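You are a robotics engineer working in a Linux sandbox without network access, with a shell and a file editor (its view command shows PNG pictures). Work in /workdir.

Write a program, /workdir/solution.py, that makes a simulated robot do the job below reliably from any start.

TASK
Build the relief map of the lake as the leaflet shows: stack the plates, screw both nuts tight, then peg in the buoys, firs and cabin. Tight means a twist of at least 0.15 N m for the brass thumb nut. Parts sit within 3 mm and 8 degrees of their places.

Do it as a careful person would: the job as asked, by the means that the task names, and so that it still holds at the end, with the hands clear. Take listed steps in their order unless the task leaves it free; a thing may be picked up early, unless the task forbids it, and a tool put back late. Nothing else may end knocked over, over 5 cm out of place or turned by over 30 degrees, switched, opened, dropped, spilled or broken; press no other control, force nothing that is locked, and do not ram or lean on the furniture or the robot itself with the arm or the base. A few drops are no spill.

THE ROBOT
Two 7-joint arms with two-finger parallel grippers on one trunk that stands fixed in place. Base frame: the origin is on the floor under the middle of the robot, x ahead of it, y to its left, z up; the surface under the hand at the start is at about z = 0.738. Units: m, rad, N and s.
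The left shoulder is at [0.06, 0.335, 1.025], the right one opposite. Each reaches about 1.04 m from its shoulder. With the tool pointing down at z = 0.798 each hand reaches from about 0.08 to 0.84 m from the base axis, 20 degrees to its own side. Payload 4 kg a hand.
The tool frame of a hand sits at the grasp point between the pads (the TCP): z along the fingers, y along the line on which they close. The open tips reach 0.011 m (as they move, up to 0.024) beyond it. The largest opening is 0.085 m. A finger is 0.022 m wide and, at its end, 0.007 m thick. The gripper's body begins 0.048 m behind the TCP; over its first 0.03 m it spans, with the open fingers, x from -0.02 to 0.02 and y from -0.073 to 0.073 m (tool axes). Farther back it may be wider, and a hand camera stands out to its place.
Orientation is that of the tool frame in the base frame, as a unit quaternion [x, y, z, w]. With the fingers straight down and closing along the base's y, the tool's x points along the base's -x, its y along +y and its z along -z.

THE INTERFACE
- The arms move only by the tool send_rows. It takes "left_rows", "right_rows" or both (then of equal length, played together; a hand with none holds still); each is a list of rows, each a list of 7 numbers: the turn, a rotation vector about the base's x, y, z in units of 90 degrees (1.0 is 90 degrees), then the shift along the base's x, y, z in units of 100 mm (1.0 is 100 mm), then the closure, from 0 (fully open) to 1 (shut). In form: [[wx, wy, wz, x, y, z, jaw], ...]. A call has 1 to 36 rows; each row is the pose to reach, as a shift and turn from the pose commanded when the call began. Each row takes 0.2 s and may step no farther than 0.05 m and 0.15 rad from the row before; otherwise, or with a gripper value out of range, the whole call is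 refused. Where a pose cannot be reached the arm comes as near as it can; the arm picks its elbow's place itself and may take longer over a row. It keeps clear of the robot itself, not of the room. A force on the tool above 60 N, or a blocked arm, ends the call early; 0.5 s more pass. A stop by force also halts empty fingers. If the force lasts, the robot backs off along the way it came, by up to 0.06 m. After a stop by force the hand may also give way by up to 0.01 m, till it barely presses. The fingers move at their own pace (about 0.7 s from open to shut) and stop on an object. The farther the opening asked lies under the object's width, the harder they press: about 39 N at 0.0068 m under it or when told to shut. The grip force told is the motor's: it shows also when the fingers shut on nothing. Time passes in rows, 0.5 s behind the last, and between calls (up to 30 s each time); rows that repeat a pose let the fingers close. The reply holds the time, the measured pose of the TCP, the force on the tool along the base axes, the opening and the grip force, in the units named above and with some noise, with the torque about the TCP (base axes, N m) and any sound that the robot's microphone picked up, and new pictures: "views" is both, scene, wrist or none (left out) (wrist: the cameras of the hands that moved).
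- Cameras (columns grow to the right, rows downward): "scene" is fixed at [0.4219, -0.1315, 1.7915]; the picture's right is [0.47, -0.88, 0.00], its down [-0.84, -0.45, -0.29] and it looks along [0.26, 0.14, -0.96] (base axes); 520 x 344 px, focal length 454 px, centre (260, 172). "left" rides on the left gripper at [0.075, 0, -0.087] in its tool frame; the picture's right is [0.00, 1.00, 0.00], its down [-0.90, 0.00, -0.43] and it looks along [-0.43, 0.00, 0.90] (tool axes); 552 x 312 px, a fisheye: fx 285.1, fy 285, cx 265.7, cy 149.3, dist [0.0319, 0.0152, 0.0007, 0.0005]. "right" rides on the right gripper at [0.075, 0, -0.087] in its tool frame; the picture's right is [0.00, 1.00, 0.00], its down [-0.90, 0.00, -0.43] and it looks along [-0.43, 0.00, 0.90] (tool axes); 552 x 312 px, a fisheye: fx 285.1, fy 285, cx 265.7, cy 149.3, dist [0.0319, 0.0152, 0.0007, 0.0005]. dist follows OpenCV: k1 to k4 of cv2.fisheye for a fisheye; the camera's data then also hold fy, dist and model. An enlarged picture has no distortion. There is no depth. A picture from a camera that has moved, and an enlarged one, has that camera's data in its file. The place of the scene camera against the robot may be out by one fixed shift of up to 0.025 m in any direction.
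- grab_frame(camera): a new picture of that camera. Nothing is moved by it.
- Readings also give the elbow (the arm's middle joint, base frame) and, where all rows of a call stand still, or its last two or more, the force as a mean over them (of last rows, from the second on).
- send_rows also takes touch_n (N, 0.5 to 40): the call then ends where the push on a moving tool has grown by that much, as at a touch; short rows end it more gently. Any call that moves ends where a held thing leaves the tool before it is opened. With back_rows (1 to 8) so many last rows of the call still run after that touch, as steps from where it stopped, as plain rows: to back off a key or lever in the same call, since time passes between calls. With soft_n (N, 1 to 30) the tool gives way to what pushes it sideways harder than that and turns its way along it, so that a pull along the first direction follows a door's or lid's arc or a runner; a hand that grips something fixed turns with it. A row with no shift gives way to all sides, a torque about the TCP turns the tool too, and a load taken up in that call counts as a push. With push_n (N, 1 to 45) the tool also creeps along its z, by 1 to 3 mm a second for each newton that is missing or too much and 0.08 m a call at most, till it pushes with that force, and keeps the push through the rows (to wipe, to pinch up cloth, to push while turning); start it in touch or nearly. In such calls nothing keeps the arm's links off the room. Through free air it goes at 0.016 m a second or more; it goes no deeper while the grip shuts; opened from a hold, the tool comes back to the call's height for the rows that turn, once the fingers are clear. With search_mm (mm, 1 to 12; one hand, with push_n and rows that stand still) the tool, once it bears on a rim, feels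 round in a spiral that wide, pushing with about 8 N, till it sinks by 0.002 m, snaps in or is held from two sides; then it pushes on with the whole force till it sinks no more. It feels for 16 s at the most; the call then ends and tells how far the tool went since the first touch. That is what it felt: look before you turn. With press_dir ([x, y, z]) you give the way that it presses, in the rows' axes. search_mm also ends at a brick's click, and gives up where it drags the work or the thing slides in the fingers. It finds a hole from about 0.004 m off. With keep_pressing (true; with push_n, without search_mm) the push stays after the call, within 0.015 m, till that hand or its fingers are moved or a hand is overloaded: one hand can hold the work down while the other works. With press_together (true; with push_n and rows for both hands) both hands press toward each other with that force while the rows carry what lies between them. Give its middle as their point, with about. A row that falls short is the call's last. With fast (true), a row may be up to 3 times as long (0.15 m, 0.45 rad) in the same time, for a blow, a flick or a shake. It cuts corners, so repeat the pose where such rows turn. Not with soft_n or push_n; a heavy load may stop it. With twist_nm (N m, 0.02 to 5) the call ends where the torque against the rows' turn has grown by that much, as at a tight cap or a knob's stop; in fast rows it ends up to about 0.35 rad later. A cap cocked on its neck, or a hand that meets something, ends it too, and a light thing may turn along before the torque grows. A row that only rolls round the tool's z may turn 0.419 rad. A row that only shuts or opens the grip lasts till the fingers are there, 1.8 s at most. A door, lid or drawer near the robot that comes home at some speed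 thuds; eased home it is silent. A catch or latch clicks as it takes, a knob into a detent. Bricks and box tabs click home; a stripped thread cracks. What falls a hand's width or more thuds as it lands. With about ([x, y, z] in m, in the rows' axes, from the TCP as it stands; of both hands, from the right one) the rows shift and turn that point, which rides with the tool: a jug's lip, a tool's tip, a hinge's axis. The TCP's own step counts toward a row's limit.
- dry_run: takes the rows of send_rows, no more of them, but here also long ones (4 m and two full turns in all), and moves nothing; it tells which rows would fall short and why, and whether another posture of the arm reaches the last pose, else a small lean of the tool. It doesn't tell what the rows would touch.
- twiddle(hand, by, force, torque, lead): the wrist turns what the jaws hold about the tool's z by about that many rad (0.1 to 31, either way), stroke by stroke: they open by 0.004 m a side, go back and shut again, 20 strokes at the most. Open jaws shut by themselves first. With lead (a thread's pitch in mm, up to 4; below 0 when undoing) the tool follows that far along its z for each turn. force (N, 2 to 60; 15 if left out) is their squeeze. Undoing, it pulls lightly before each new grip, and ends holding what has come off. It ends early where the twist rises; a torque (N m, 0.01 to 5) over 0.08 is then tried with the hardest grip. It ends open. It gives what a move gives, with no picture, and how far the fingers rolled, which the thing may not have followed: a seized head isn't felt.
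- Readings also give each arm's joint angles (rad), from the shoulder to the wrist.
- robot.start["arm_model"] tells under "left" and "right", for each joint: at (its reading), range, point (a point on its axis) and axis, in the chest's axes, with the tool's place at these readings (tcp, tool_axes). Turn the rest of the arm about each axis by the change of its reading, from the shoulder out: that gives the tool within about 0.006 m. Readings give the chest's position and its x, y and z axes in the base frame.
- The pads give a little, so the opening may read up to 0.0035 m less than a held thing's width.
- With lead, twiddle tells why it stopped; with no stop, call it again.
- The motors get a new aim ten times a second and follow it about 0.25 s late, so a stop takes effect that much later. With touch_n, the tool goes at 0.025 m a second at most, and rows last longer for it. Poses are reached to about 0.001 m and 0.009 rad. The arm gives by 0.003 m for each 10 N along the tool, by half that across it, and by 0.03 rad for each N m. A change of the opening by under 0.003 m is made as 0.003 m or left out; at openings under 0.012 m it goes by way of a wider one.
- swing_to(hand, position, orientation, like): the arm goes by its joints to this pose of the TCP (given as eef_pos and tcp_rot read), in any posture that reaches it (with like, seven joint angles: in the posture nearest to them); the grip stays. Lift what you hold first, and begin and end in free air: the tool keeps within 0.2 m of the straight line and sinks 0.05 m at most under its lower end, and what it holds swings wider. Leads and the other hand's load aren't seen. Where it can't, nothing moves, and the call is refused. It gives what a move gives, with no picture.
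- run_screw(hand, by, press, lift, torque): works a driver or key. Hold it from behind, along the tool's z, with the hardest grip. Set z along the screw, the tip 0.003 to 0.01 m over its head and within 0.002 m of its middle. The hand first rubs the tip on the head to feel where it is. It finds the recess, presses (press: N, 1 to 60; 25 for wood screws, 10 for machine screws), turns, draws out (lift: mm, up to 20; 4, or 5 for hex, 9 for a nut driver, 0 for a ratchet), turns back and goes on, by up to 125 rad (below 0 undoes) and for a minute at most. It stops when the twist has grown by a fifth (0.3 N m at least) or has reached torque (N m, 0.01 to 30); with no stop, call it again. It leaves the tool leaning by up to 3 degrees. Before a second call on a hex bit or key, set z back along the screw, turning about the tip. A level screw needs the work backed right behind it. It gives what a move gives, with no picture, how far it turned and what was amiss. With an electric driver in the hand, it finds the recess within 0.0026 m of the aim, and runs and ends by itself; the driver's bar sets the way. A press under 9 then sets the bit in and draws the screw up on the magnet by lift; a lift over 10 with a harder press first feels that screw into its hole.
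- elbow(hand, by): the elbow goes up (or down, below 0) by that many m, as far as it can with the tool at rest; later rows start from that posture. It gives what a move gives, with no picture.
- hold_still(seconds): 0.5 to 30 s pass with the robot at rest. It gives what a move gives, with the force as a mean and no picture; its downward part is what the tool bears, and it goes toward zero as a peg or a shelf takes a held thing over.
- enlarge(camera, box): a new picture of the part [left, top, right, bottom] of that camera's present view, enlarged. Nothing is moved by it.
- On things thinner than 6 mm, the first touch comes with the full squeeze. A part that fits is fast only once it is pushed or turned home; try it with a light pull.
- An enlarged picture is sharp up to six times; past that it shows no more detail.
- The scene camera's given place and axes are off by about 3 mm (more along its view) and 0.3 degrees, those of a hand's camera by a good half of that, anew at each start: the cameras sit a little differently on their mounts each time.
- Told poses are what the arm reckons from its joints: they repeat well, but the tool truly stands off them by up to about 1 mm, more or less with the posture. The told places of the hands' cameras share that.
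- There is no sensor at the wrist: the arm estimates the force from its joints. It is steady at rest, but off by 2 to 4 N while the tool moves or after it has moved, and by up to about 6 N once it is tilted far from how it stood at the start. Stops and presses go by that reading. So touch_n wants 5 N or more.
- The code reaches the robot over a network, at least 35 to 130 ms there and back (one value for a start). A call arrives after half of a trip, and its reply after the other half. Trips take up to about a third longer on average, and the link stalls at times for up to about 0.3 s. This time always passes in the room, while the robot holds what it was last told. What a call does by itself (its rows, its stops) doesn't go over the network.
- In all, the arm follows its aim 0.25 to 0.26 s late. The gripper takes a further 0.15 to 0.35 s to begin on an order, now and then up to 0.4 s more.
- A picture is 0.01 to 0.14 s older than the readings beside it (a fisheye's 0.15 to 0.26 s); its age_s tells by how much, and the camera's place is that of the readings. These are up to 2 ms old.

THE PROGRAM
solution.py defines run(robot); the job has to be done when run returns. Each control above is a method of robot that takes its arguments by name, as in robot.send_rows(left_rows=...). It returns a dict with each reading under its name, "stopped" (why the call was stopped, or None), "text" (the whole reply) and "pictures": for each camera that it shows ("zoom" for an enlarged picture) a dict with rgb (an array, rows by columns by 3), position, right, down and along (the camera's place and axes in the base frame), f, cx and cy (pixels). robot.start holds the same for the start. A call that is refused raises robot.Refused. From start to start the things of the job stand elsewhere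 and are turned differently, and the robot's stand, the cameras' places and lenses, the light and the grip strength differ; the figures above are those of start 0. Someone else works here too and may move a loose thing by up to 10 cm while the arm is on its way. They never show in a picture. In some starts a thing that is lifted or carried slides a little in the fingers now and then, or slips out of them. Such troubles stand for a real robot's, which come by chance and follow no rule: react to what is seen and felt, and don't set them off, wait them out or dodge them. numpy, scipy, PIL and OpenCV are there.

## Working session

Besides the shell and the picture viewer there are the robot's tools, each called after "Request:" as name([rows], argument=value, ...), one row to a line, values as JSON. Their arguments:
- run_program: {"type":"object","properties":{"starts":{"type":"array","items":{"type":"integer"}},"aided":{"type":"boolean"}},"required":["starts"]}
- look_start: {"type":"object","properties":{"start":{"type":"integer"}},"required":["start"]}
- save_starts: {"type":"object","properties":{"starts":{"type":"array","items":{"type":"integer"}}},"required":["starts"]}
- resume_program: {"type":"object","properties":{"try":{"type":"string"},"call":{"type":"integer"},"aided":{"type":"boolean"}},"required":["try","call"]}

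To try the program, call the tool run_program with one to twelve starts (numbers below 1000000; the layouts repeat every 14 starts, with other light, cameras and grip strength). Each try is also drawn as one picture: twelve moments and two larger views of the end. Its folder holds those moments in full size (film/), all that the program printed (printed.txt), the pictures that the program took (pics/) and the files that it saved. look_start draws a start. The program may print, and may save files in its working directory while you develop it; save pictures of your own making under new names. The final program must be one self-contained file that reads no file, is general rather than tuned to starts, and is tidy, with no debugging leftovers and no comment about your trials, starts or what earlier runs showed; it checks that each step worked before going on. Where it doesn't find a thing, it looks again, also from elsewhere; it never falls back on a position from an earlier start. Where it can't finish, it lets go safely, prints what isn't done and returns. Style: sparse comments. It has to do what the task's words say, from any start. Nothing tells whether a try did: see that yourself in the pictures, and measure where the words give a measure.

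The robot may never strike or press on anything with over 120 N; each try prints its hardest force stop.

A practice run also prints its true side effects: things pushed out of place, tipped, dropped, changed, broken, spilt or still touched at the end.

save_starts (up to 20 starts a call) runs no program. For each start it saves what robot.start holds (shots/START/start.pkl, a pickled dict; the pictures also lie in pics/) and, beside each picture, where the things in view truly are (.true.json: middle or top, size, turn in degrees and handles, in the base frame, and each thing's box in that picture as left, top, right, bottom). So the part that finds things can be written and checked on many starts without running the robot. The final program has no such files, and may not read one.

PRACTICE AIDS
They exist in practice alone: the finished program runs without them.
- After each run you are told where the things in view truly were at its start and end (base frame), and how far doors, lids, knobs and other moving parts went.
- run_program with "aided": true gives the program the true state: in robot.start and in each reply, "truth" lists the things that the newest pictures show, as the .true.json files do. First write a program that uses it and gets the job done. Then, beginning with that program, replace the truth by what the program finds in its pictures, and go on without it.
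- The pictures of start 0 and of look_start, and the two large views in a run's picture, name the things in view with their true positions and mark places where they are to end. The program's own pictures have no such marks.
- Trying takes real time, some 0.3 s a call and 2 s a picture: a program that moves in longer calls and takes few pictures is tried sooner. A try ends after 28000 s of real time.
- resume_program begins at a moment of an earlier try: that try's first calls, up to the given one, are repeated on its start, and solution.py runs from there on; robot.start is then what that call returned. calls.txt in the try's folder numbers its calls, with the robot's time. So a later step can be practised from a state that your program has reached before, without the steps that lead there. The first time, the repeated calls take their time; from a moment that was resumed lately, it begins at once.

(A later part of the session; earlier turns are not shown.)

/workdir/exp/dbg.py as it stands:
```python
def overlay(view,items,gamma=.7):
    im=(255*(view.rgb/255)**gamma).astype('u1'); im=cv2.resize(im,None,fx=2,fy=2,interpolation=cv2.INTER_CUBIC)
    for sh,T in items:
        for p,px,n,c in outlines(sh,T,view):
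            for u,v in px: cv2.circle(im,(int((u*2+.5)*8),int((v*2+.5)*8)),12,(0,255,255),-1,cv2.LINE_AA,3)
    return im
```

```bash
cd /workdir && cat src/d_world.py
```

```text
class Grid:
    """Square cells over the table; rows run along the base's y and columns along its x."""

    corner = np.array([0.0, -0.9])

    def __init__(self, cell):
        self.cell = cell
        self.shape = (round(1.8 / cell), round(1.3 / cell))

    def points(self, z):
        rows, columns = np.indices(self.shape, np.float32) * self.cell
        return np.dstack([columns + self.corner[0], rows + self.corner[1], np.full(self.shape, z)])

    def cells(self, points):
        return np.int32(np.clip((points[..., :2] - self.corner) / self.cell + 0.5, 0, np.array(self.shape[::-1]) - 1))

    def read(self, image, points):
        cells = self.cells(points)
        return image[cells[..., 1], cells[..., 0]]

    def cover(self, image, solid):
        """Raises the cells under a convex solid to its top."""
        cells = self.cells(solid)
        low, high = cells.min(0), cells.max(0) + 1
        patch = image[low[1]:high[1], low[0]:high[0]]
        inside = cv2.fillConvexPoly(np.zeros(patch.shape, np.uint8), cv2.convexHull(cells - low), 1) > 0
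        patch[inside] = np.maximum(patch[inside], solid[:, 2].max())

    def mosaic(self, views, images, z):
        """The mean of the images, laid on the level z."""
        points = self.points(z)
        total, count = np.zeros((2, *self.shape), np.float32)
        for view, image in zip(views, images):
            pixels, seen = np.float32(view.project(points)), np.float32(1 - view.hidden)
            total += cv2.remap(cv2.blur(image * seen, (3, 3)), pixels, None, cv2.INTER_LINEAR)
            count += cv2.remap(seen, pixels, None, cv2.INTER_LINEAR)
        return total / np.maximum(count, 1)


def disc(radius):
    return cv2.getStructuringElement(cv2.MORPH_ELLIPSE, (2 * round(radius) + 1,) * 2)


def board_evidence(name, view):
    if name == "rack":
        light = np.log(cv2.GaussianBlur(view.rgb[..., 0], (0, 0), 1) + 6)
        dots = cv2.morphologyEx(light, cv2.MORPH_BLACKHAT, np.ones((17, 17))) > 0.5
        return np.float32(dots & (cv2.blur(view.mask(("wood",)), (21, 21)) > 0.5))
    return view.mask({"base": ("walnut", "patch"), "leaflet": ("white", "grey")}.get(name, (name,)))


def board_template(name):
    """Where the evidence for a board should and should not be, in mm about the middle of the picture."""
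    half = 240 if name == "leaflet" else 140
    image = np.zeros((2 * half + 1, 2 * half + 1), np.float32)
    if name == "rack":
        areas = [(circle(12) * 3.5 + hole, 1) for hole in RACK_HOLES + [RACK_SLOT]]
    elif name == "leaflet":
        areas = [(rectangle(230, 20), -1), (rectangle(210, 10) + [0, 10], 1)]
    else:
        areas = [(rectangle(112, 82), -2), (rectangle(100, 70), 1)] + ([(SHORES[name], -1)] if name in PLATES else [])
    for polygon, value in areas:
        cv2.fillPoly(image, [np.int32(polygon + half)], value)
    return cv2.GaussianBlur(image, (0, 0), 1.5) / np.sum(image > 0)


class Thing:
    def __init__(self, kind, T):
        self.kind, self.pose = kind, T
        self.score = 0.0

    @property
    def centre(self):
        return apply(self.pose, SHAPES[self.kind].centre)

    @property
    def upright(self):
        return tilt_of(self.pose) < 25 * DEG

    @property
    def bulk(self):
        return [apply(self.pose, points) for points in BULK[self.kind]]

    def painted(self, colour):
        return [apply(self.pose, points) for points, colours in SHAPES[self.kind].solids if colours == colour]


def bulk_of(things):
    return [solid for thing in things for solid in thing.bulk]


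def colour_of(kind):
    return SHAPES[kind].solids[0][1]


def resting(kind, R, xy, level):
    """The pose of a thing turned by R that rests on the level with its middle over xy."""
    lowest = (np.vstack(BULK[kind]) @ R[2]).min()
    return pose(np.r_[xy[:2] - (R @ SHAPES[kind].centre)[:2], level - lowest], R)


def overlap(part, views, masks):
    """Intersection over union between a part's expected picture and the pixels of its colour near it."""
    common = either = 0.0
    for view, mask in zip(views, masks):
        pixel, scale = view.project(part.centre), view.scale(part.centre)
        if view.shows(pixel):
            low, high = np.int32(np.clip(pixel + np.c_[[-0.026, 0.026]] * scale, 0, view.size))
            window = np.s_[low[1]:high[1], low[0]:high[0]]
            drawn = view.draw(part.painted(colour_of(part.kind)), low, high - low) & (1 - view.hidden[window])
            seen = mask[window] & cv2.dilate(drawn, np.ones((int(0.008 * scale) | 1,) * 2, np.uint8))
            common += np.count_nonzero(drawn & seen) / scale ** 2
            either += np.count_nonzero(drawn | seen) / scale ** 2
    return common / max(either, 1e-9)


class World:
    """Where things are believed to be."""

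    grid = Grid(1 * MM)

    def __init__(self, table):
        self.table = table
        self.boards = {}
        self.stack = ["base"]
        self.loose = []
        self.fitted = {}
        self.tabletop = None

    @property
    def parts(self):
        return self.loose + list(self.fitted.values())

    @property
    def top(self):
        return self.boards[self.stack[-1]]

    @property
    def next_seat(self):
        return self.boards["base"].pose @ pose(sum(THICKNESS[name] for name in self.stack) * UP)

    def search_board(self, name, views, level):
        """Finds a board anywhere in the views; gives its pose and how well it fits."""
        grid = Grid(2 * MM if name == "rack" else 4 * MM)
        evidence = grid.mosaic(views, [board_evidence(name, view) for view in views], level + THICKNESS.get(name, 0))
        template, shrink = board_template(name), MM / grid.cell
        half = len(template) // 2
        side = 2 * round(half * shrink) + 1
        guesses = []
        for degrees in range(-130, -50, 2) if name == "leaflet" else range(0, 360 if name in PLATES else 180, 3):
            warp = cv2.getRotationMatrix2D((half, half), -degrees, shrink)
            warp[:, 2] += side // 2 - half
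            scores = cv2.filter2D(evidence, -1, cv2.warpAffine(template, warp, (side, side)))
            _, score, _, cell = cv2.minMaxLoc(scores)
            guesses.append((score, cell, degrees))
        _, cell, degrees = max(guesses)
        place = np.r_[grid.corner + np.array(cell) * grid.cell, level]
        near = [view for view in views if view.shows(view.project(place), -120)]
        lift, tilt = (0.02, 10 * DEG) if name in PLATES else (0.001, 0.1 * DEG)
        spread = [0.02, 0.02, lift, tilt, tilt, 10 * DEG]
        fits = [fit(SHAPES[name], pose(place, rot(z=(degrees + flip) * DEG)), near,
                    4 * MM if name == "rack" else 12 * MM, spread) for flip in ((0,) if name == "leaflet" else (0, 180))]
        return max(fits, key=lambda result: result[1])

    def find_board(self, name, views):
        """Looks for a board where it was, then anywhere; tells whether it was found."""
        fits, level = [], self.table
        if name in self.boards:
            lift, tilt = (3 * MM, DEG) if name not in self.stack else (0.3 * MM, 0.1 * DEG)
            fits.append(self.fit_board(self.boards[name], views, 5 * MM, [3 * MM, 3 * MM, lift, tilt, tilt, DEG]))
        if name in self.stack:
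            level += 2 * MM + sum(THICKNESS[lower] for lower in self.stack[:-1])
        for raised in (0, 0.02, 0.045) if name in PLATES and name not in self.stack else (0,):
            if all(quality < 0.7 for _, quality in fits):
                fits.append(self.search_board(name, views, level + raised))
        T, quality = max(fits, key=lambda result: result[1])
        found = quality > (0.15 if name in ("leaflet", "rack") else 0.4)
        if found:
            self.set_board(name, T)
        return found

    def set_board(self, name, T):
        """Notes a new pose; what is stacked with the board or pegged into it goes along."""
        board = self.boards.setdefault(name, Thing(name, T))
        change = (levelled(T) if name in self.stack or name == "rack" else T) @ inverse(board.pose)
        stack = [self.boards[other] for other in self.stack if other in self.boards] + list(self.fitted.values())
        for thing in stack if name in self.stack else [board]:
            thing.pose = change @ thing.pose

    def add_to_stack(self, plate):
        plate.pose = levelled(plate.pose)
        plate.pose[2, 3] = self.next_seat[2, 3]
        self.stack.append(plate.kind)

    def fit_board(self, board, views, reach, spread, load=()):
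        """Fits the edges of a board that nothing above it hides."""
        higher = self.stack[self.stack.index(board.kind) + 1:] if board.kind in self.stack else []
        shape, covers = SHAPES[board.kind], bulk_of(self.parts + [self.boards[name] for name in higher])
        if board.kind == "base" and higher:
            shape, covers = SHAPES["posts"], bulk_of(self.parts)
        views = [view.behind(covers + [apply(view.tool, solid) for solid in load]) for view in views]
        return fit(shape, board.pose, views, reach, spread)

    def refine_board(self, board, views, load=()):
        stacked = board.kind in self.stack
        top = self.top if stacked else board
        tilt = 0.1 * DEG if stacked or board.kind == "rack" else 3 * DEG
        T, quality = self.fit_board(top, views, (4 if top.kind == "rack" else 6) * MM, [3 * MM] * 3 + [tilt, tilt, 2 * DEG], load)
        if quality < 0.5:
            raise Trouble(f"the {top.kind} board is not where it was")
        self.set_board(top.kind, T)
        if board is not top:
            board.pose, _ = self.fit_board(board, views, 2 * MM, [MM, MM, 0.02 * MM, 1e-4, 1e-4, 0.3 * DEG], load)

    def refine_part(self, part, views):
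        found = [other for other in self.detect(colour_of(part.kind), views)
                 if other.kind == part.kind and np.linalg.norm(other.centre - part.centre) < 0.02]
        if not found:
            raise Trouble(f"the {part.kind} part is not where it was")
        T = min(found, key=lambda other: np.linalg.norm(other.centre - part.centre)).pose
        tilt = 0.05 * DEG if tilt_of(T) < 25 * DEG else 3 * DEG
        part.pose, _ = fit(SHAPES[part.kind], T, views, 2.5 * MM, [3 * MM] * 3 + [tilt, tilt, 3 * DEG])

    def refine_seated(self, part, views):
        def in_front(view):
            reach = np.linalg.norm(part.centre - view.eye)
            return bulk_of(other for other in self.parts if np.linalg.norm(other.centre - view.eye) < reach)

        tilt = (0.5 if part.kind == "nut" else 3) * DEG
        T, quality = fit(SHAPES[part.kind], part.pose, [view.behind(in_front(view)) for view in views], 3 * MM,
                         [2 * MM] * 3 + [tilt, tilt, 5 * DEG])
        part.pose = T
        return quality > 0.4

    def rings(self, kind):
        """The rings, printed round the holes, that share a buoy's colour."""
        return [apply(self.boards[plate].pose, at_height(circle(12) * 5.3 + hole, 8) * MM)
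                for part, plate, hole in PLACES if part == kind and kind in BUOYS and plate in self.boards]

    def fix(self, place, part):
        self.loose.remove(part)
        self.fitted[place] = part

    def levels(self, point, radius=0.0):
        """The heights on which something could stand at the point and round it."""
        points = point + at_height(np.r_[[[0, 0]], circle(8) * radius], 0)
        heights = np.full(len(points), self.table)
        for name, board in self.boards.items():
            if name == "leaflet":
                continue
            local = apply(inverse(board.pose), points)[:, :2] / MM
            on = np.all(abs(local) < HALF_SIZE[name], 1)
            top = np.full(len(points), apply(board.pose, np.r_[local[0] * MM, THICKNESS[name]])[2])
            holes = [place for _, plate, place in PLACES if plate == name]
            for hole in RACK_HOLES + [RACK_SLOT] if name == "rack" else holes + POSTS:
                top[0] -= PIN * (np.linalg.norm(local[0] - hole) < 2 + radius / MM)
            if name in PLATES:
                on &= [cv2.pointPolygonTest(np.float32(SHORES[name]), tuple(xy), False) < 0 for xy in local]
            heights = np.where(on, np.maximum(heights, top), heights)
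        return heights

    def explain(self, kinds, pixel, view, views, masks):
        """The part that best explains a spot of colour in one view."""
        top = self.levels(view.on_plane(pixel, self.table + 0.035), 0.02).max()
        heights = [self.levels(view.on_plane(pixel, z + 0.015), 0.008) for z in (self.table, top)]
        choices = []
        for kind in kinds:
            for level, (about_x, about_y) in itertools.product(np.unique(np.round(heights, 3)), RESTS[kind]):
                turns = range(0, 360, 15) if about_x or about_y else range(0, 180, 15) if kind == "cabin" else [0]
                parts = []
                for degrees in turns:
                    R = rot(z=degrees * DEG) @ rot(about_x * DEG, about_y * DEG)
                    part = Thing(kind, resting(kind, R, view.on_plane(pixel, level + 0.012), level))
                    corner = np.int32(pixel - 0.04 * view.scale(part.centre))
                    drawn = cv2.moments(view.draw(part.painted(colour_of(kind)), corner, 2 * np.int32(pixel - corner)))
                    middle = corner + np.array([drawn["m10"], drawn["m01"]]) / max(drawn["m00"], 1)
                    part.pose[:3, 3] += view.on_plane(pixel, part.centre[2]) - view.on_plane(middle, part.centre[2])
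                    if abs(self.levels(part.centre, 0.004) - level).min() > 0.002:
                        break
                    parts.append(part)
                parts.sort(key=lambda part: -overlap(part, [view], [masks[views.index(view)]]))
                choices += parts[:2]
        choices.sort(key=lambda part: -overlap(part, views, masks) - 0.1 * part.upright)
        for part in choices[:4]:
            part.pose, _ = fit(SHAPES[part.kind], part.pose, views, 2.5 * MM,
                               [0.002, 0.002, 0.0005, 0.1 * DEG, 0.1 * DEG, 8 * DEG])
            part.score = overlap(part, views, masks) - 0.05 * (not part.upright)
        return max(choices[:4], key=lambda part: part.score, default=None)

    def detect(self, colour, views):
        """All loose parts of a colour that the views show."""
        kinds = [kind for kind in COUNTS if colour_of(kind) == colour]
        known = [solid for part in self.fitted.values() for solid in part.painted(colour)]
        if "leaflet" in self.boards:
            known.append(apply(self.boards["leaflet"].pose, SHAPES["leaflet"].points))
        scales = [view.scale(view.on_plane(view.size / 2, self.table)) for view in views]
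        masks = [np.uint8(view.mask(colour)) & (1 - view.hidden) & (1 - cv2.dilate(view.draw(known), disc(0.003 * scale)))
                 for view, scale in zip(views, scales)]
        unexplained = [mask.copy() for mask in masks]
        parts = []
        for _ in range(24):
            spots = []
            for index, (view, scale) in enumerate(zip(views, scales)):
                solid = cv2.morphologyEx(unexplained[index], cv2.MORPH_OPEN, disc(0.003 * scale))
                count, labels, stats, middles = cv2.connectedComponentsWithStats(solid)
                for label in range(1, count):
                    area = stats[label, cv2.CC_STAT_AREA] / (scale * MM) ** 2
                    if 50 < area < 1500:
                        whole = view.shows(middles[label] + circle(8) * 0.012 * scale).all()
                        spots.append((area + 1500 * whole, index, middles[label], labels == label))
            if not spots:
                break
            _, index, pixel, spot = max(spots, key=lambda item: item[0])
            place = views[index].on_plane(pixel, self.table + 0.02)
            near = [i for i, view in enumerate(views) if i == index or view.shows(view.project(place), 15)]
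            part = self.explain(kinds, pixel, views[index], [views[i] for i in near], [masks[i] for i in near])
            if part and part.score > 0.45 and all(np.linalg.norm(part.centre - other.centre) > 0.01 for other in parts):
                parts.append(part)
                for view, scale, mask in zip(views, scales, unexplained):
                    mask &= 1 - cv2.dilate(view.draw(part.bulk), disc(0.002 * scale))
            else:
                unexplained[index][spot] = 0
        return sorted(parts, key=lambda part: -part.score)

    def missing(self, kind):
        return COUNTS[kind] - sum(part.kind == kind for part in self.parts)

    def update(self, views):
        """Finds everything anew; gives the names of what was not found."""
        self.loose = []
        lost = [name for name in PLATES if name not in self.stack and not self.find_board(name, views)]
        plates = [self.boards[name] for name in PLATES if name not in self.stack + lost]
        if plates and "base" not in self.boards:
            self.table = np.median([plate.pose[2, 3] for plate in plates])
        covering = [plate for plate in plates if "base" in self.boards and apart(plate.pose, self.next_seat)[0] < 0.09]
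        for plate in covering:
            if close_to(plate.pose, self.next_seat, 4 * MM, 2.5 * DEG):
                self.add_to_stack(plate)
        lost += [name for name in self.stack[-1:] * (not covering) + ["rack", "leaflet"] if not self.find_board(name, views)]
        for place, part in list(self.fitted.items()):
            if place in PLACES and overlap(part, views, [np.uint8(view.mask(colour_of(part.kind))) for view in views]) < 0.3:
                del self.fitted[place]
        for colour in dict.fromkeys(colour_of(kind) for kind in COUNTS if self.missing(kind)):
            for part in self.detect(colour, views):
                if self.missing(part.kind):
                    self.loose.append(part)
        wood = Grid(4 * MM).mosaic(views, [view.mask(("wood",)) for view in views], self.table)
        tabletop = (cv2.resize(wood, self.grid.shape[::-1]) > 0.5) | (self.heights() > self.table + MM)
        self.tabletop = cv2.morphologyEx(np.uint8(tabletop), cv2.MORPH_CLOSE, np.ones((45, 45), np.uint8))
        return lost + [kind for kind in COUNTS if self.missing(kind)]

    def heights(self, without=()):
        """The height of whatever is uppermost, cell by cell."""
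        image = np.full(self.grid.shape, self.table, np.float32)
        for solid in bulk_of(thing for thing in self.parts + list(self.boards.values()) if thing not in without):
            self.grid.cover(image, solid)
        return image
```

```bash
cd /workdir && cat src/e_arm.py src/c_vision.py
```

```text
UPPER_ARM, FOREARM, HAND_LENGTH = 0.4208, 0.3143, 0.3095


def heading_of(T):
    return np.arctan2(T[..., 0, 1], -T[..., 1, 1])


def wrist_of(T):
    return T[..., :3, 3] - HAND_LENGTH * T[..., :3, 2]


def eased(steps):
    """Shares of a way that is so many full steps long, with a soft start and end."""
    rising = np.arange(1, int(steps) + 5)
    pace = np.minimum(np.minimum(rising, rising[::-1]), 4)
    return np.cumsum(pace) / pace.sum()


def line(start, goal, step=0.04):
    shift, turn = apart(start, goal)
    return [between(start, goal, share) for share in eased(max(shift / step, turn / 0.13))]


class Arm:
    def __init__(self, robot, side, readings):
        self.robot, self.side, self.readings = robot, side, readings
        self.sign = 1 if side == "left" else -1
        self.shoulder = np.array([0.06, 0.335 * self.sign, 1.025])
        self.lens = robot.start["pictures"][side]
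        self.told_mount = self.mount = inverse(self.pose) @ camera_pose(self.lens)
        self.balance = np.zeros(3)
        self.aim, self.jaw = self.pose, 0.0
        self.load = None

    @property
    def pose(self):
        turn = Rotation.from_quat(self.readings[self.side + "_tcp_rot"])
        return pose(self.readings[self.side + "_eef_pos"], turn.as_matrix())

    @property
    def opening(self):
        return self.readings[self.side + "_gripper_width"]

    @property
    def twist(self):
        return self.readings[self.side + "_ft_torque"][2]

    @property
    def squeeze(self):
        return self.readings[self.side + "_grasp_force"]

    @property
    def joints(self):
        return np.array(self.readings[self.side + "_joint angles"])

    def call(self, control, **arguments):
        try:
            reply = getattr(self.robot, control)(**arguments)
        except self.robot.Refused as refusal:
            raise Trouble(f"{control} was refused: {refusal}") from refusal
        self.readings.update(reply)
        return reply

    def postures(self, poses):
        """Joint angles, with the elbow up, for an array of tool poses."""
        x, y, z = (wrist_of(poses) - self.shoulder).T
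        span = np.sqrt(x * x + y * y + z * z)
        swing = np.arctan2(y, x)
        bend = np.arccos(np.clip((span ** 2 - UPPER_ARM ** 2 - FOREARM ** 2) / (2 * UPPER_ARM * FOREARM), -1, 1))
        dip = np.arccos(z / span) - np.arctan2(FOREARM * np.sin(bend), UPPER_ARM + FOREARM * np.cos(bend))
        ahead, left, up = poses[:, :3, :3].transpose(1, 2, 0)
        out, side = np.cos(swing) * ahead + np.sin(swing) * left, np.cos(swing) * left - np.sin(swing) * ahead
        pitch = dip + bend
        under, along = np.cos(pitch) * out - np.sin(pitch) * up, np.sin(pitch) * out + np.cos(pitch) * up
        way = np.where(under[2] < 0, -1, 1)
        twist = np.arctan2(way * side[2], way * under[2])
        roll = np.arctan2(-way * along[1], way * along[0])
        flex = way * np.arccos(np.clip(along[2], -1, 1))
        return np.c_[-self.sign * swing, dip, 0 * dip, bend, self.sign * twist, flex, self.sign * roll]

    def strain(self, poses):
        """How awkward each tool pose is; infinite where it is out of reach."""
        swing, _, _, bend, twist, flex, roll = self.postures(poses).T
        within = ((bend > 0.36) & (bend < 2.42) & (abs(flex) < 1.93) & (abs(roll) < 2.7) & (abs(swing) < 1.1)
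                  & (self.sign * wrist_of(poses)[:, 1] > -0.2) & (self.sign * poses[:, 1, 3] > -0.22))
        straight_wrist = np.maximum(0.35 - abs(flex), 0) * (1 + 2 * abs(twist))
        return np.where(within, 2 * np.maximum(0.75 - bend, 0) + 0.08 * roll ** 2 + straight_wrist, np.inf)

    def drawn_in(self, T):
        """The pose, moved towards the shoulder as far as it lies beyond the arm's length."""
        way = wrist_of(T) - self.shoulder
        return shifted(T, way * [1, 1, 0] * min(np.sqrt(0.725 ** 2 - way[2] ** 2) / np.hypot(*way[:2]) - 1, 0))

    def follow(self, path, **options):
        """Sends the poses as rows; gives why the move was stopped, or None."""
        while path:
            rows = []
            for T in path[:36]:
                turn = rotvec(T[:3, :3] @ self.aim[:3, :3].T)
                rows.append([*turn / (np.pi / 2), *(T[:3, 3] - self.aim[:3, 3]) * 10, self.jaw])
                if np.linalg.norm(turn) > 2.9:
                    break
            stopped = self.call("send_rows", **{self.side + "_rows": np.array(rows).tolist()}, **options)["stopped"]
            if stopped:
                self.aim = self.pose
                return stopped
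            self.aim, path = path[len(rows) - 1], path[len(rows):]
        return None

    def glide(self, path, **options):
        """A move through free air, which has to end at its last pose."""
        stopped = self.follow(path + path[-1:] * 3, **options)
        if stopped or not close_to(self.pose, self.aim, 3 * MM, 1.5 * DEG):
            self.aim = self.pose
            raise Trouble(f"the {self.side} hand did not arrive: {stopped or 'out of reach'}")
        # The readings scatter round the commanded pose.
        self.aim = between(self.aim, self.pose, 0.2)

    def move(self, goal, step=0.04, **options):
        self.glide(line(self.aim, goal, step), **options)

    def press(self, goal, step, force):
        """A slow move that may end at a touch; gives how far above the goal it ended."""
        self.follow(line(self.aim, goal, step) + [goal], touch_n=force)
        return self.pose[2, 3] - goal[2, 3]

    def swing(self, goal):
        stopped = self.call("swing_to", hand=self.side, position=goal[:3, 3].tolist(),
                            orientation=Rotation.from_matrix(goal[:3, :3]).as_quat().tolist(),
                            like=self.postures(goal[None])[0].tolist())["stopped"]
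        self.aim = self.pose
        if stopped:
            raise Trouble(f"the {self.side} arm was stopped: {stopped}")

    def set_opening(self, opening, wait=True):
        self.jaw = max(1 - opening / FULL_OPENING, 0.0)
        if wait:
            self.follow([self.aim] * 2)

    def route(self, goal):
        """Poses that lead over to the goal, turning the way that the wrist allows."""
        ends = np.array([self.aim, goal])
        points = np.c_[wrist_of(ends)[:, :2], ends[:, 2, 3]]
        swings = np.arctan2(points[:, 1] - self.shoulder[1], points[:, 0] - self.shoulder[0])
        headings = swings + wrap(heading_of(ends) - swings)
        leans = [rot(z=-heading) @ T[:3, :3] for heading, T in zip(headings, ends)]
        lean, turn, shift = rotvec(leans[1] @ leans[0].T), headings[1] - headings[0], points[1] - points[0]
        angle = np.hypot(np.linalg.norm(lean), turn)
        sweep = HAND_LENGTH * (np.linalg.norm(lean) + abs(turn) * np.linalg.norm(ends[:, :2, 2], axis=1).max())
        path = []
        for share in eased(max((np.linalg.norm(shift) + sweep) / 0.04, angle / 0.12)):
            R = rot(z=headings[0] + share * turn) @ rot(*lean * share) @ leans[0]
            path.append(pose(points[0] + share * shift + HAND_LENGTH * R[:, 2] * [1, 1, 0], R))
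        return path

    def picture(self, left, right, row):
        """An enlarged square picture; its sides and middle row are given as tangents."""
        lens = self.lens
        matrix = np.array([[lens["f"], 0, lens["cx"]], [0, lens["fy"], lens["cy"]], [0, 0, 1]])
        ends = cv2.fisheye.distortPoints(np.array([[[left, row], [right, row]]]), matrix, np.array(lens["dist"]))[0]
        height, width = lens["rgb"].shape[:2]
        middle = np.clip(ends[:, 1].mean(), 5, height - 5)
        frame = [np.clip(ends[0, 0], 0, width - 40), middle - 4, np.clip(ends[1, 0], 40, width), middle + 4]
        return self.call("enlarge", camera=self.side, box=[float(edge) for edge in frame])["pictures"]["zoom"]

    def view(self, picture):
        tool = camera_pose(picture) @ inverse(self.told_mount)
        hand = [apply(tool, box(*sides) * MM) for sides in finger_boxes(self.opening) + BODY_BOXES[:1]]
        return View(picture, tool, self.mount, self.balance, hand)

    def look(self, point, radius):
        x, y, depth = apply(inverse(self.pose @ self.mount), point)
        depth = max(depth, 0.08)
        left, right = np.clip([(x - radius) / depth, (x + radius) / depth], -1, 1)
        return self.view(self.picture(left, right, np.clip(y / depth, -0.6, 0.6)))

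    def calibrate(self):
        """Takes the white balance from the table, and the camera's true place from the open fingers."""
        picture = self.picture(-0.65, 0.65, 0.3)
        self.balance = white_balance(self.view(picture))
        tool = camera_pose(picture) @ inverse(self.told_mount)
        shape = Shape([(points, DARK + ("patch",)) for points in pads(FULL_OPENING)])
        hand = [apply(tool, box(*sides) * MM) for sides in finger_boxes(FULL_OPENING)[2:] + BODY_BOXES[:1]]
        mount = self.mount
        for reach in (5 * MM, 1.5 * MM):
            seen, quality = fit(shape, tool, [View(picture, tool, mount, self.balance, hand)], reach,
                                [3 * MM] * 3 + [0.05 * DEG] * 3)
            mount = inverse(seen) @ tool @ mount
        self.mount = mount
        return quality
# Mean and spread of log(R/G), log(B/G) and log(G), with the table as the white balance.
TABLE_TONE = np.array([0.26, -0.48, 4.85])
COLOURS = [
    ("wood", (0.27, -0.49, 4.80), (0.05, 0.07, 0.40)),
    ("purple", (0.13, 0.26, 4.15), (0.06, 0.10, 0.40)),
    ("blue", (-0.20, 0.17, 4.55), (0.07, 0.08, 0.40)),
    ("teal", (-0.28, -0.13, 4.85), (0.07, 0.07, 0.35)),
    ("green", (-0.07, -0.55, 4.75), (0.055, 0.08, 0.30)),
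    ("fir", (-0.26, -0.47, 3.65), (0.11, 0.14, 0.38)),
    ("red", (1.08, -0.40, 3.70), (0.17, 0.22, 0.50)),
    ("white", (0.12, -0.22, 4.95), (0.05, 0.07, 0.28)),
    ("yellow", (0.27, -1.35, 4.70), (0.08, 0.19, 0.35)),
    ("brass", (0.26, -0.85, 5.05), (0.06, 0.09, 0.30)),
    ("knurl", (0.52, -1.15, 4.25), (0.10, 0.22, 0.35)),
    ("walnut", (0.34, -0.27, 4.10), (0.09, 0.08, 0.35)),
    ("brown", (0.45, -0.55, 3.55), (0.14, 0.16, 0.35)),
    ("patch", (0.03, 0.08, 3.95), (0.05, 0.07, 0.30)),
    ("grey", (0.11, -0.18, 3.65), (0.08, 0.13, 0.42)),
]
COLOUR_NAMES = [name for name, _, _ in COLOURS]


def tone_of(rgb):
    log = np.log(rgb + 6)
    return np.stack([log[..., 0] - log[..., 1], log[..., 2] - log[..., 1], log[..., 1]], -1)


def sharpened(image):
    """Gives each pixel on a blurred edge the value of the nearer side."""
    steepness = np.sqrt(sum(np.square(slope).sum(-1) for slope in np.gradient(image, axis=(0, 1))))
    uphill = np.array(np.gradient(cv2.GaussianBlur(steepness, (0, 0), 1)))
    rows, columns = np.indices(steepness.shape, np.float32) - 2.2 * uphill / (np.linalg.norm(uphill, axis=0) + 0.1)
    return cv2.remap(image, columns, rows, cv2.INTER_LINEAR, borderMode=cv2.BORDER_REPLICATE)


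def white_balance(view):
    """How the commonest wood-like tone in the view differs from the table's."""
    tones = tone_of(cv2.blur(view.rgb, (7, 7)))[view.hidden == 0][::17] - TABLE_TONE
    balance = np.zeros(3)
    for width in (3, 2, 1, 1, 1):
        weights = np.exp(-np.square((tones - balance) / np.array([0.08, 0.12, 0.3]) / width).sum(1))
        balance = np.average(tones, 0, weights + 1e-12)
    return balance


def camera_pose(picture):
    return pose(picture["position"], rot(*rotvec(np.c_[picture["right"], picture["down"], picture["along"]])))


class View:
    """A pinhole picture, the poses of tool and camera, and the solids that hide parts of it."""

    def __init__(self, picture, tool, mount, balance, hand):
        camera = tool @ mount
        self.tool = tool
        self.rgb = picture["rgb"].astype(np.float32)
        self.f = picture["f"]
        self.middle = np.array([picture["cx"], picture["cy"]]) - 0.5
        self.size = np.array(self.rgb.shape[1::-1])
        self.eye, self.axes = camera[:3, 3], camera[:3, :3]
        self.balance, self.hand = balance, hand
        self.masks = {}

    def behind(self, solids):
        view = copy.copy(self)
        view.hidden = self.hidden | cv2.dilate(self.draw(solids), np.ones((7, 7), np.uint8))
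        view.labels = self.labels
        return view

    def project(self, points):
        local = (points - self.eye) @ self.axes
        return self.middle + self.f * local[..., :2] / np.maximum(local[..., 2:], 0.005)

    def on_plane(self, pixel, z):
        ray = self.axes @ np.r_[(pixel - self.middle) / self.f, 1]
        return self.eye + ray * (z - self.eye[2]) / ray[2]

    def scale(self, point):
        return self.f / max((point - self.eye) @ self.axes[:, 2], 0.05)

    def draw(self, solids, corner=(0, 0), size=None):
        width, height = self.size if size is None else size
        image = np.zeros((height, width), np.uint8)
        for solid in solids:
            pixels = np.clip(self.project(solid) - corner, -3e4, 3e4)
            cv2.fillConvexPoly(image, cv2.convexHull(np.int32(pixels * 8)), 1, shift=3)
        return image

    @cached_property
    def hidden(self):
        margin = 2 * int(self.f * 0.003) + 5
        return cv2.dilate(self.draw(self.hand), np.ones((margin, margin), np.uint8))

    def shows(self, pixels, border=4):
        inside = np.all((pixels > border) & (pixels < self.size - 1 - border), -1)
        column, row = np.moveaxis(np.clip(pixels + 0.5, 0, self.size - 1).astype(int), -1, 0)
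        return inside & (self.hidden[row, column] == 0)

    @cached_property
    def labels(self):
        tone = tone_of(sharpened(cv2.GaussianBlur(self.rgb, (0, 0), 0.9))) - self.balance.astype(np.float32)
        costs = [np.square((tone - np.float32(mean)) / np.float32(spread)).sum(-1) + 2 * np.log(spread).sum()
                 for _, mean, spread in COLOURS]
        labels = np.argmin(costs, 0)
        # Highlights on yellow paint look like brass.
        yellow, brass = (COLOUR_NAMES.index(name) for name in ("yellow", "brass"))
        labels[(labels == brass) & (cv2.blur(np.float32(labels == yellow), (13, 13)) > 0.2)] = yellow
        return labels

    def mask(self, colours):
        if colours not in self.masks:
            self.masks[colours] = np.float32([name in colours for name in COLOUR_NAMES])[self.labels]
        return self.masks[colours]

    def find_edges(self, pixels, normals, colours, span):
        """Offsets along the outward normals at which a region of these colours ends; nan for none."""
        steps = np.arange(-round(span) - 6, round(span) + 6.1, 0.5)
        line = pixels[:, None] + steps[None, :, None] * normals[:, None]
        across = normals[:, None, ::-1] * [1, -1]
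        grids = [np.float32(line + side * across) for side in (-1.2, 0, 1.2)]

        def sample(image):
            return sum(cv2.remap(image, grid, None, cv2.INTER_LINEAR, borderMode=cv2.BORDER_REPLICATE)
                       for grid in grids) / 3

        slope = gaussian_filter1d(sample(self.rgb), 1.6, axis=1, order=1)
        if colours[0] in PLATES:
            # Wood, cut edges and shadows differ only along this direction.
            wood = np.array([0.741, 0.571, 0.353])
            slope = slope - 0.9 * (slope @ wood)[..., None] * wood
        slope = np.linalg.norm(slope, axis=2)
        inside = outside = uniform_filter1d(sample(self.mask(colours)), 7, axis=1)
        if colours[0] in PEGS + ("brass",):
            # A round part loses its colour towards its rim.
            inside = np.maximum(inside, 0.8 * maximum_filter1d(inside, 2 * int(self.f * 0.014) + 1, axis=1,
                                                               origin=int(self.f * 0.014)))
            dark = uniform_filter1d(sample(self.mask(DARK + ("knurl",))), 7, axis=1)
            inside, outside = np.maximum(inside, 0.6 * dark), outside * (1 - 0.6 * dark)
        ending = inside[:, 6:-18] - outside[:, 18:-6]
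        nearness = 1 - 0.5 * (steps[12:-12] / steps[-13]) ** 2
        rows = np.arange(len(pixels))
        best = np.argmax(slope[:, 12:-12] * ending * nearness, 1)
        found = ending[rows, best] > 0.3
        best = best + 12
        for _ in range(3):
            best = best + np.argmax([slope[rows, best + k] for k in (-1, 0, 1)], 0) - 1
        before, peak, after = (slope[rows, best + k] for k in (-1, 0, 1))
        fraction = np.clip((after - before) / (4 * peak - 2 * before - 2 * after + 1e-6), -1, 1)
        return np.where(found & (peak > 0.8), steps[best] + 0.5 * fraction, np.nan)


def along_outline(view, corners, spacing):
    """Points on a closed polygon, spaced evenly in the picture, with their pixels and outward normals."""
    pixels = view.project(corners)
    sides = np.roll(pixels, -1, 0) - pixels
    lengths = np.linalg.norm(sides, axis=1) + 1e-9
    sense = np.sign(np.sum(pixels[:, 0] * sides[:, 1] - pixels[:, 1] * sides[:, 0]))
    near = np.all(abs(pixels + sides / 2 - view.size / 2) < (view.size + abs(sides)) / 2, 1)
    ends = np.r_[0, np.cumsum(np.minimum(lengths, 1000) * near + 1e-9)]
    count = max(int(ends[-1] / spacing), 12)
    place = np.interp((np.arange(count) + 0.5) * ends[-1] / count, ends, np.arange(len(ends)))
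    side, part = place.astype(int), (place % 1)[:, None]
    points = corners[side] * (1 - part) + np.roll(corners, -1, 0)[side] * part
    return points, view.project(points), sense * sides[side, ::-1] * [1, -1] / lengths[side, None]


def outlines(shape, T, view):
    """The visible edges of a shape at pose T, as (points, pixels, normals, colours)."""
    hulls = []
    for solid, _ in shape.solids:
        points = apply(T, solid)
        hulls.append(points[cv2.convexHull(np.float32(view.project(points)), returnPoints=False)[:, 0]])
    flat = [np.float32(view.project(hull)) for hull in hulls]
    spacing = np.clip(view.scale(T[:3, 3]) * shape.radius / 15, 2.5, 9)
    for index, (hull, (_, colours)) in enumerate(zip(hulls, shape.solids)):
        points, pixels, normals = along_outline(view, hull, spacing)
        keep = view.shows(pixels) & (apply(inverse(T), points)[:, 2] > shape.mirrors_below)
        for other, (_, other_colours) in enumerate(shape.solids):
            if other < index or (other > index and other_colours == colours):
                keep &= [cv2.pointPolygonTest(flat[other], tuple(pixel), False) < 0 for pixel in pixels + normals]
        if keep.any():
            yield points[keep], pixels[keep], normals[keep], colours
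    for corners, colours, sign in shape.lines:
        points, pixels, normals = along_outline(view, apply(T, corners), spacing)
        keep = view.shows(pixels)
        if keep.any():
            yield points[keep], pixels[keep], sign * normals[keep], colours


def fit(shape, guess, views, reach, spread, axes=np.eye(3)):
    """Moves a shape onto its edges in the views; gives the pose and the share of its edges that agree.

    The edges are sought within reach; spread is how far shift and turn, along the axes, may be off.
    """
    T = guess
    stiffness = np.kron(np.eye(2), axes.T) / np.asarray(spread)[:, None]
    for shrink in (1, 0.6, 0.3, 0.12, 0.05):
        matches, total = [], 0
        for view in views:
            scale = view.scale(apply(T, shape.centre))
            span = max(reach * shrink * scale, 2.5)
            noise = max(span / 6, (0.08 if len(views) == 1 else 0.2) * MM * scale)
            for points, pixels, normals, colours in outlines(shape, T, view):
                offsets = view.find_edges(pixels, normals, colours, span)
                ok = ~np.isnan(offsets)
                total += len(ok)
                aims = np.sum(pixels * normals, 1) + offsets
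                matches.append((view, apply(inverse(T), points[ok]), normals[ok], aims[ok], noise))
        if sum(len(match[1]) for match in matches) < 8:
            return guess, 0.0
        for _ in range(5):
            centre = apply(T, shape.centre)
            slopes, errors = [], []
            for view, local, normals, aims, noise in matches:
                points = apply(T, local)
                seen = (points - view.eye) @ view.axes
                pull = np.c_[normals, -np.sum(normals * seen[:, :2], 1) / seen[:, 2]] @ view.axes.T
                pull *= view.f / seen[:, 2:] / noise
                slopes.append(np.c_[pull, np.cross(points - centre, pull)])
                errors.append((aims - np.sum(view.project(points) * normals, 1)) / noise)
            slopes, errors = np.vstack(slopes), np.concatenate(errors)
            # Neighbouring edge points err together, so many of them count as few.
            weighted = slopes.T / (1 + errors ** 2 / 2) ** 2 / np.sqrt(len(errors))
            drift = np.r_[centre - apply(guess, shape.centre), rotvec(T[:3, :3] @ guess[:3, :3].T)]
            spring = stiffness.T @ stiffness
            step = np.linalg.solve(weighted @ slopes + spring, weighted @ errors - spring @ drift)
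            T = shifted(turned(T, rot(*step[3:]), centre), step[:3])
    return T, np.sum(abs(errors) < 3) / total
```

```bash
cd /workdir && cat exp/dry.py exp/seel.py build.py exp/ed.py; ls exp; cat n.sh
```

```text
"""dry.py RUN/START:state ... : plans the whole job without a robot"""
exec(open('/workdir/exp/seel.py').read())
out=[]
def take(s,thing,plan): plan.arm.load=Grip(plan.grip.hold,plan.grip.width,thing=thing); (out.append(desc(thing)+desc(plan)) if plan.cost>LIM or (thing.kind in PLATES and LIM<3) or not thing.upright else out.append('.'))
def put(s,plan):
    t=plan.target; th=plan.arm.load.thing; th.pose=t.in_world()[plan.choice].copy(); plan.arm.load=None
    if t.board: th.pose[2,3]=t.in_world()[0][2,3]
def screw(s,post):
    t=Target(s.world.boards['base'],twins('nut',pose(np.r_[post,44]*MM)),entry=POST_TOP,turning=True); n=s.handiest('nut',t); s.put(s.fetch(n,[t])); s.world.fix(post,n); s.tight.add(post)
Job.take,Job.put,Job.screw=take,put,screw; Job.inspect=lambda *a:None; Job.look_at_seat=lambda *a:True; Arm.aim=np.eye(4); LIM=float(os.environ.get('LIM',2.6))
for a in sys.argv[1:]:
    R,st=a.split(':'); job=fake_job(Run(R).L['states'][int(st)][1]); out.clear(); t0=time.time()
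    for _,step,what in job.steps_left():
        try: step(what)
        except Trouble as e: out.append(f'TROUBLE {what} {e}')
    print('==',a,round(time.time()-t0),'s',' '.join(out).replace(', ',','))
import pickle,time,sys,glob,os; sys.path.insert(0,"/workdir/exp")
for n in sorted(os.listdir('/workdir/src')): exec(compile(open(f'/workdir/src/{n}').read(),f'src/{n}','exec'))
exec(open('/workdir/exp/dbg.py').read())
from mont import mont
np.set_printoptions(suppress=True,linewidth=200)
pal={'wood':(200,170,120),'purple':(120,0,200),'blue':(0,80,255),'teal':(0,220,220),'green':(100,220,60),'fir':(0,90,0),'red':(255,0,0),'white':(255,255,255),'yellow':(255,255,0),'brass':(255,160,0),'knurl':(255,0,255),'walnut':(110,60,40),'brown':(60,30,0),'patch':(0,0,90),'grey':(110,110,110)}
PAL=np.array([pal.get(c[0],(0,0,0)) for c in COLOURS],'u1')
def mm(v): return np.round(np.array(v)/MM,1).tolist()
def dpose(A,B): return f"d{mm(A[:3,3]-B[:3,3])} r{np.round(rotvec(A[:3,:3]@B[:3,:3].T)/DEG,1).tolist()}"
class Run:
    def __init__(s,r):
        s.dir=r if os.path.isdir(r) else glob.glob('/workdir/runs/%03d_start%s'%(int(r.split('/')[0]),r.split('/')[1]))[0]
        s.L=pickle.load(open(s.dir+'/log.pkl','rb')); s.files=sorted(glob.glob(s.dir+'/pics/*_zoom.png'),key=lambda f:int(os.path.basename(f).split('_')[0]))
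    def view(s,i):
        P,a,c=s.L['views'][i]; P=dict(P)
        P['rgb']=cv2.imdecode(s.L['jpg'][P['n']],1) if 'jpg' in s.L else cv2.imread(s.files[P['n']-s.L['n']])[...,::-1]
        return View(P,*a)
    def refit(s,i):
        name,g,T,vs,a,k=s.L['fits'][i]; return fit(SHAPES[name],g,[s.view(v) for v in vs],*a,**k)
def labim(v): return (PAL[v.labels]*(1-.6*v.hidden[...,None])).astype('u1')
import zlib
def fake_job(blob=None):
    job=Job.__new__(Job); job.world=World(.738); job.random=np.random.default_rng(0); job.tight=set(); job.setbacks=Counter(); job.arms=[]
    for side,sg in (('left',1),('right',-1)):
        a=Arm.__new__(Arm); a.side=side; a.sign=sg; a.shoulder=np.array([.06,.335*sg,1.025]); a.load=None; job.arms.append(a)
    if blob:
        S=pickle.loads(zlib.decompress(blob)); w=job.world; vars(w).update(S['w'])
        w.boards={k:Thing(k,T) for k,T in S['boards'].items()}; w.loose=[Thing(*p) for p in S['loose']]; w.fitted={k:Thing(*p) for k,p in S['fitted'].items()}; job.tight=S['tight']
    return job
_d=open('/workdir/exp/dev.py').read(); exec(_d[_d.index('def desc'):_d.index('def trace')])
"""python3 build.py final | dev [extra.py] | resume RUN/START STATE [extra.py defining go(job)]"""
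import sys,os,pickle,base64
parts=[open(f'src/{n}').read() for n in sorted(os.listdir('src')) if n.endswith('.py')]
if sys.argv[1]!='final': parts.append(open('exp/dev.py').read())
if sys.argv[1]=='dev': parts+=[open(p).read() for p in sys.argv[2:]]
if sys.argv[1]=='resume':
    r,s=sys.argv[2].split('/'); c,blob=pickle.load(open('runs/%03d_start%s/log.pkl'%(int(r),s),'rb'))['states'][int(sys.argv[3])]
    print('try %03d_start%s'%(int(r),s),'call',c)
    parts.append(open(sys.argv[4]).read() if len(sys.argv)>4 else 'def go(job): job.run()')
    parts.append(f'''@logged
def run(robot):
    st=robot.hold_still(seconds=.5); st['pictures']={{h:robot.grab_frame(camera=h)['pictures'][h] for h in ('left','right')}}
    robot.start.update(st); LOG['calls']={c}+3
    job=Job(robot); restore(job,__import__('base64').b64decode({base64.b64encode(blob)!r})); go(job)''')
open('solution.py','w').write('\n\n\n'.join(p.strip('\n') for p in parts)+'\n')
compile(open('solution.py').read(),'solution.py','exec')
def edit(n,*pairs):
    """pairs: (old,new) or ((from,upto),new)"""
    p=f'/workdir/src/{n}.py'; s=open(p).read()
    for a,b in pairs:
        if isinstance(a,tuple): i=s.index(a[0]); j=s.index(a[1],i); s=s[:i]+b+s[j:]
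        else:
            assert s.count(a)==1,(n,a,s.count(a)); s=s.replace(a,b)
    open(p,'w').write(s)
cal.py
col.py
dbg.py
dev.py
dry.py
e1.py
e2.py
e3.py
ed.py
geo.py
geo2.py
hand.py
lab.py
leaf.py
lib0.py
mont.py
p1.py
p2.py
p3.py
prof.py
r1.py
r2.py
r3.py
see.py
seel.py
tw.py
twl.py
tz.py
vw.py
#!/bin/bash
# n.sh RUN/START [level 0|1|2] [from to]
d=$(printf "runs/%03d_start%s" ${1%/*} ${1#*/})
awk -v l=${2:-0} -v a=${3:-0} -v b=${4:-99999} '{n=substr($1,2)+0; if($1!~/^#/)n=p; p=n; if(n<a||n>b)next; if($2=="."&&l<2)next; if($2==":"&&l<1)next; print}' $d/notes.txt | sed 's/, /,/g; s/  */ /g' | cut -c1-${W:-420}
```

```bash
cd /workdir && cat exp/dev.py exp/vw.py; cat tmp/truth.py; ls runs | tail -30
```

```text
import pickle, time, traceback, sys
np.set_printoptions(suppress=True, linewidth=220)
LOG = {'views': [], 'fits': [], 'n': 0, 'calls': 0, 'txt': [], 'states': []}
def note(*a):
    LOG['txt'].append(f"#{LOG['calls']} " + ' '.join(str(x) for x in a))
def mm(v): return np.round(np.array(v) / MM, 1).tolist()
def dpose(A, B): return f"d{mm(A[:3,3]-B[:3,3])} r{np.round(rotvec(A[:3,:3]@B[:3,:3].T)/DEG,1).tolist()}"
_call = Arm.call
def call(self, control, **k):
    LOG['calls'] += 1
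    r = _call(self, control, **k)
    h = self.side
    if control == 'enlarge':
        r['pictures']['zoom']['n'] = LOG['n']; LOG['n'] += 1
    else:
        rows = k.get(h + '_rows')
        note('  .', h[0], control if not rows else f'rows{len(rows)}', {a: b for a, b in k.items() if isinstance(b, (int, float))} or '', 't', r.get('time'),
             mm(self.pose[:3, 3]), 'F', r.get(h + '_wrist_force'), 'T', r.get(h + '_ft_torque'), 'w', round(self.opening / MM, 1), r.get(h + '_grasp_force'), r['stopped'] or '')
        dj = self.joints - self.postures(self.pose[None])[0]
        if abs(dj).max() > .9 or control == 'swing_to': note('  . JOINTS', self.joints.round(1).tolist(), dj.round(1).tolist())
        snd = {a: b for a, b in r.items() if 'sound' in a or 'heard' in a or 'thud' in str(b)[:200]}
        if snd: note('SOUND', str(snd)[:150])
        if control == 'twiddle' or r['stopped'] or 'push_n' in k: note('  . TEXT', r['text'][:r['text'].find('time:')][:500], {a: b for a, b in r.items() if a not in self.robot.start})
    return r
Arm.call = call
_init = View.__init__
def init(self, picture, *a):
    _init(self, picture, *a)
    self.id = len(LOG['views'])
    LOG['views'].append(({k: v for k, v in picture.items() if k != 'rgb'}, a, LOG['calls']))
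View.__init__ = init
_fit = fit
def fit(shape, guess, views, *a, **k):
    T, q = _fit(shape, guess, views, *a, **k)
    name = next((n for n, s in SHAPES.items() if s is shape), 'pads')
    by = sys._getframe(1).f_code.co_name
    if by != 'explain':
        note('  : fit', len(LOG['fits']), by, name, [v.id for v in views], f'q{q:.2f}', dpose(T, guess))
        LOG['fits'].append((name, guess, T, [v.id for v in views], a, k))
    return T, q
fit = fit
def desc(x):
    if isinstance(x, Thing): return f"{x.kind}@{np.round(x.pose[:3,3]/MM).astype(int).tolist()}" + ('' if x.upright else f'tilt{tilt_of(x.pose)/DEG:.0f}')
    if isinstance(x, Plan):
        G = x.target.in_world()[x.choice or 0] @ inverse(x.grip.hold)
        o = lambda T: f"h{heading_of(T)/DEG:.0f} l{np.arctan2(T[2,0],-T[2,2])/DEG:.0f}"
        return f"[{x.arm.side} c{x.cost:.1f} g{x.grip.cost:.1f} w{x.grip.width/MM:.0f} {o(x.source)} -> {x.target.board.kind if x.target.board else 'table'} {np.round(G[:2,3]/MM).astype(int).tolist()} {o(G)}]"
    if isinstance(x, (list, tuple)): return '(' + ','.join(desc(y) for y in x) + ')'
    if isinstance(x, float): return f'{x:.4f}'
    return str(x) if isinstance(x, (str, bool, int, np.bool_)) else ''
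def trace(cls, name, before=False, state=False):
    if not hasattr(cls, name): return
    f = getattr(cls, name)
    def g(self, *a, **k):
        if before: note(name.upper(), *map(desc, a))
        t = time.process_time()
        r = f(self, *a, **k)
        if not before: note(' ' + name, *map(desc, a), '=', desc(r), f'{time.process_time()-t:.0f}s')
        if state:
            note('  : state', len(LOG['states']))
            LOG['states'].append((LOG['calls'], __import__('zlib').compress(pickle.dumps(dict(
                w={k: v for k, v in vars(self.world).items() if k not in ('boards', 'loose', 'fitted')},
                boards={k: v.pose for k, v in self.world.boards.items()}, loose=[(p.kind, p.pose) for p in self.world.loose],
                fitted={k: (p.kind, p.pose) for k, p in self.world.fitted.items()}, tight=self.tight,
                arms=[{k: getattr(a, k) for k in ('told_mount', 'mount', 'balance', 'aim', 'jaw')} | {'lens': {k: v for k, v in a.lens.items() if k != 'rgb'}} for a in self.arms])))))
        if name == 'survey': note(' world', round(self.world.table, 4), *map(desc, list(self.world.boards.values()) + self.world.loose))
        return r
    setattr(cls, name, g)
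for n in ('stack', 'clear_away', 'screw', 'peg', 'take', 'recover'): trace(Job, n, before=True, state=n != 'take')
trace(Job, 'survey', state=True)
for n in ('plan',): trace(Job, n)
trace(Arm, 'press'); trace(World, 'refine_part')
_tinit = Trouble.__init__
def tinit(self, *a): _tinit(self, *a); note('TROUBLE', *a)
Trouble.__init__ = tinit
def restore(job, blob):
    S = pickle.loads(__import__('zlib').decompress(blob)); w = job.world; vars(w).update(S['w'])
    w.boards = {k: Thing(k, T) for k, T in S['boards'].items()}; w.loose = [Thing(*p) for p in S['loose']]; w.fitted = {k: Thing(*p) for k, p in S['fitted'].items()}
    job.tight = S['tight']
    for a, d in zip(job.arms, S['arms']): vars(a).update(d); a.lens['rgb'] = np.zeros((312, 552, 3)); job.calibrated.add(a)
def logged(f):
    def run(robot):
        try: f(robot)
        except Exception: print(traceback.format_exc()[-150:]); note(*[f"{f.name}:{f.lineno}" for f in traceback.extract_tb(sys.exc_info()[2])], repr(sys.exc_info()[1]))
        finally:
            pickle.dump(LOG, open('log.pkl', 'wb')); open('notes.txt', 'w').write('\n'.join(LOG['txt']) + '\n')
    return run
if 'run' in globals(): run = logged(run)
_print = print
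def print(*a):
    if not str(a[0]).startswith('Looking'): _print(*[str(x)[:150] for x in a])
"""vw.py cols width RUN/START:view,view ... (f = film frame index)"""
exec(open('/workdir/exp/seel.py').read())
ims=[];lab=[]
for a in sys.argv[3:]:
    R,vs=a.split(':'); r=Run(R)
    for j in vs.split(','):
        if j[0]=='f': f=sorted(glob.glob(r.dir+'/film/*'))[int(j[1:])]; ims.append(cv2.imread(f)[...,::-1].copy()); lab.append(os.path.basename(f)); continue
        L=j[-1]=='L'; j=j.rstrip('L')
        j=min(range(len(r.L['views'])),key=lambda i:abs(r.L['views'][i][2]-int(j[1:]))) if j[0]=='#' else int(j)
        v=r.view(j); F={f[0]:f for f in r.L['fits'] if j in f[3] and f[0]!='pads'}
        ims.append(labim(v) if L else overlay(v,[(SHAPES[f[0]],f[2]) for f in F.values()])); lab.append(f'{R} v{j} #{r.L["views"][j][2]}')
mont(ims,int(sys.argv[1]),int(sys.argv[2]),labels=lab)
import json,numpy as np
def truth(s):
    out=[]
    for c in ['scene','left','right']:
        for t in json.load(open(f'/workdir/shots/{s}/pics/000_{c}.true.json'))['things']:
            if not any(o['name']==t['name'] and o['centre']==t['centre'] for o in out): out.append(t)
    return out
if __name__=='__main__':
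  for s in range(14):
    T=truth(s)
    print('---',s,len(T))
    print('; '.join(f"{t['name'].replace(' contour plate','P').replace(' buoy peg','').replace('little ','').replace('brass thumb ','')} {t['centre'][0]:.3f},{t['centre'][1]:.3f},{t['foot_top_z'][0]:.3f}"+(f" y{t['yaw']:.0f}" if 'plate' in t['name'] or 'cabin' in t['name'] else '')+(f" TILT{t['tilt']}" if t['tilt'] else '') for t in T))
006_start11
006_start12
006_start13
006_start2
006_start3
006_start4
006_start5
006_start6
006_start8
007_start0
008_start0
008_start17
009_start0
010_start0
011_start0
011_start4
011_start9
012_start0
013_start0
014_start0
015_start0
016_start0
017_start0
018_start1
018_start10
018_start11
018_start2
018_start4
018_start5
018_start8
```

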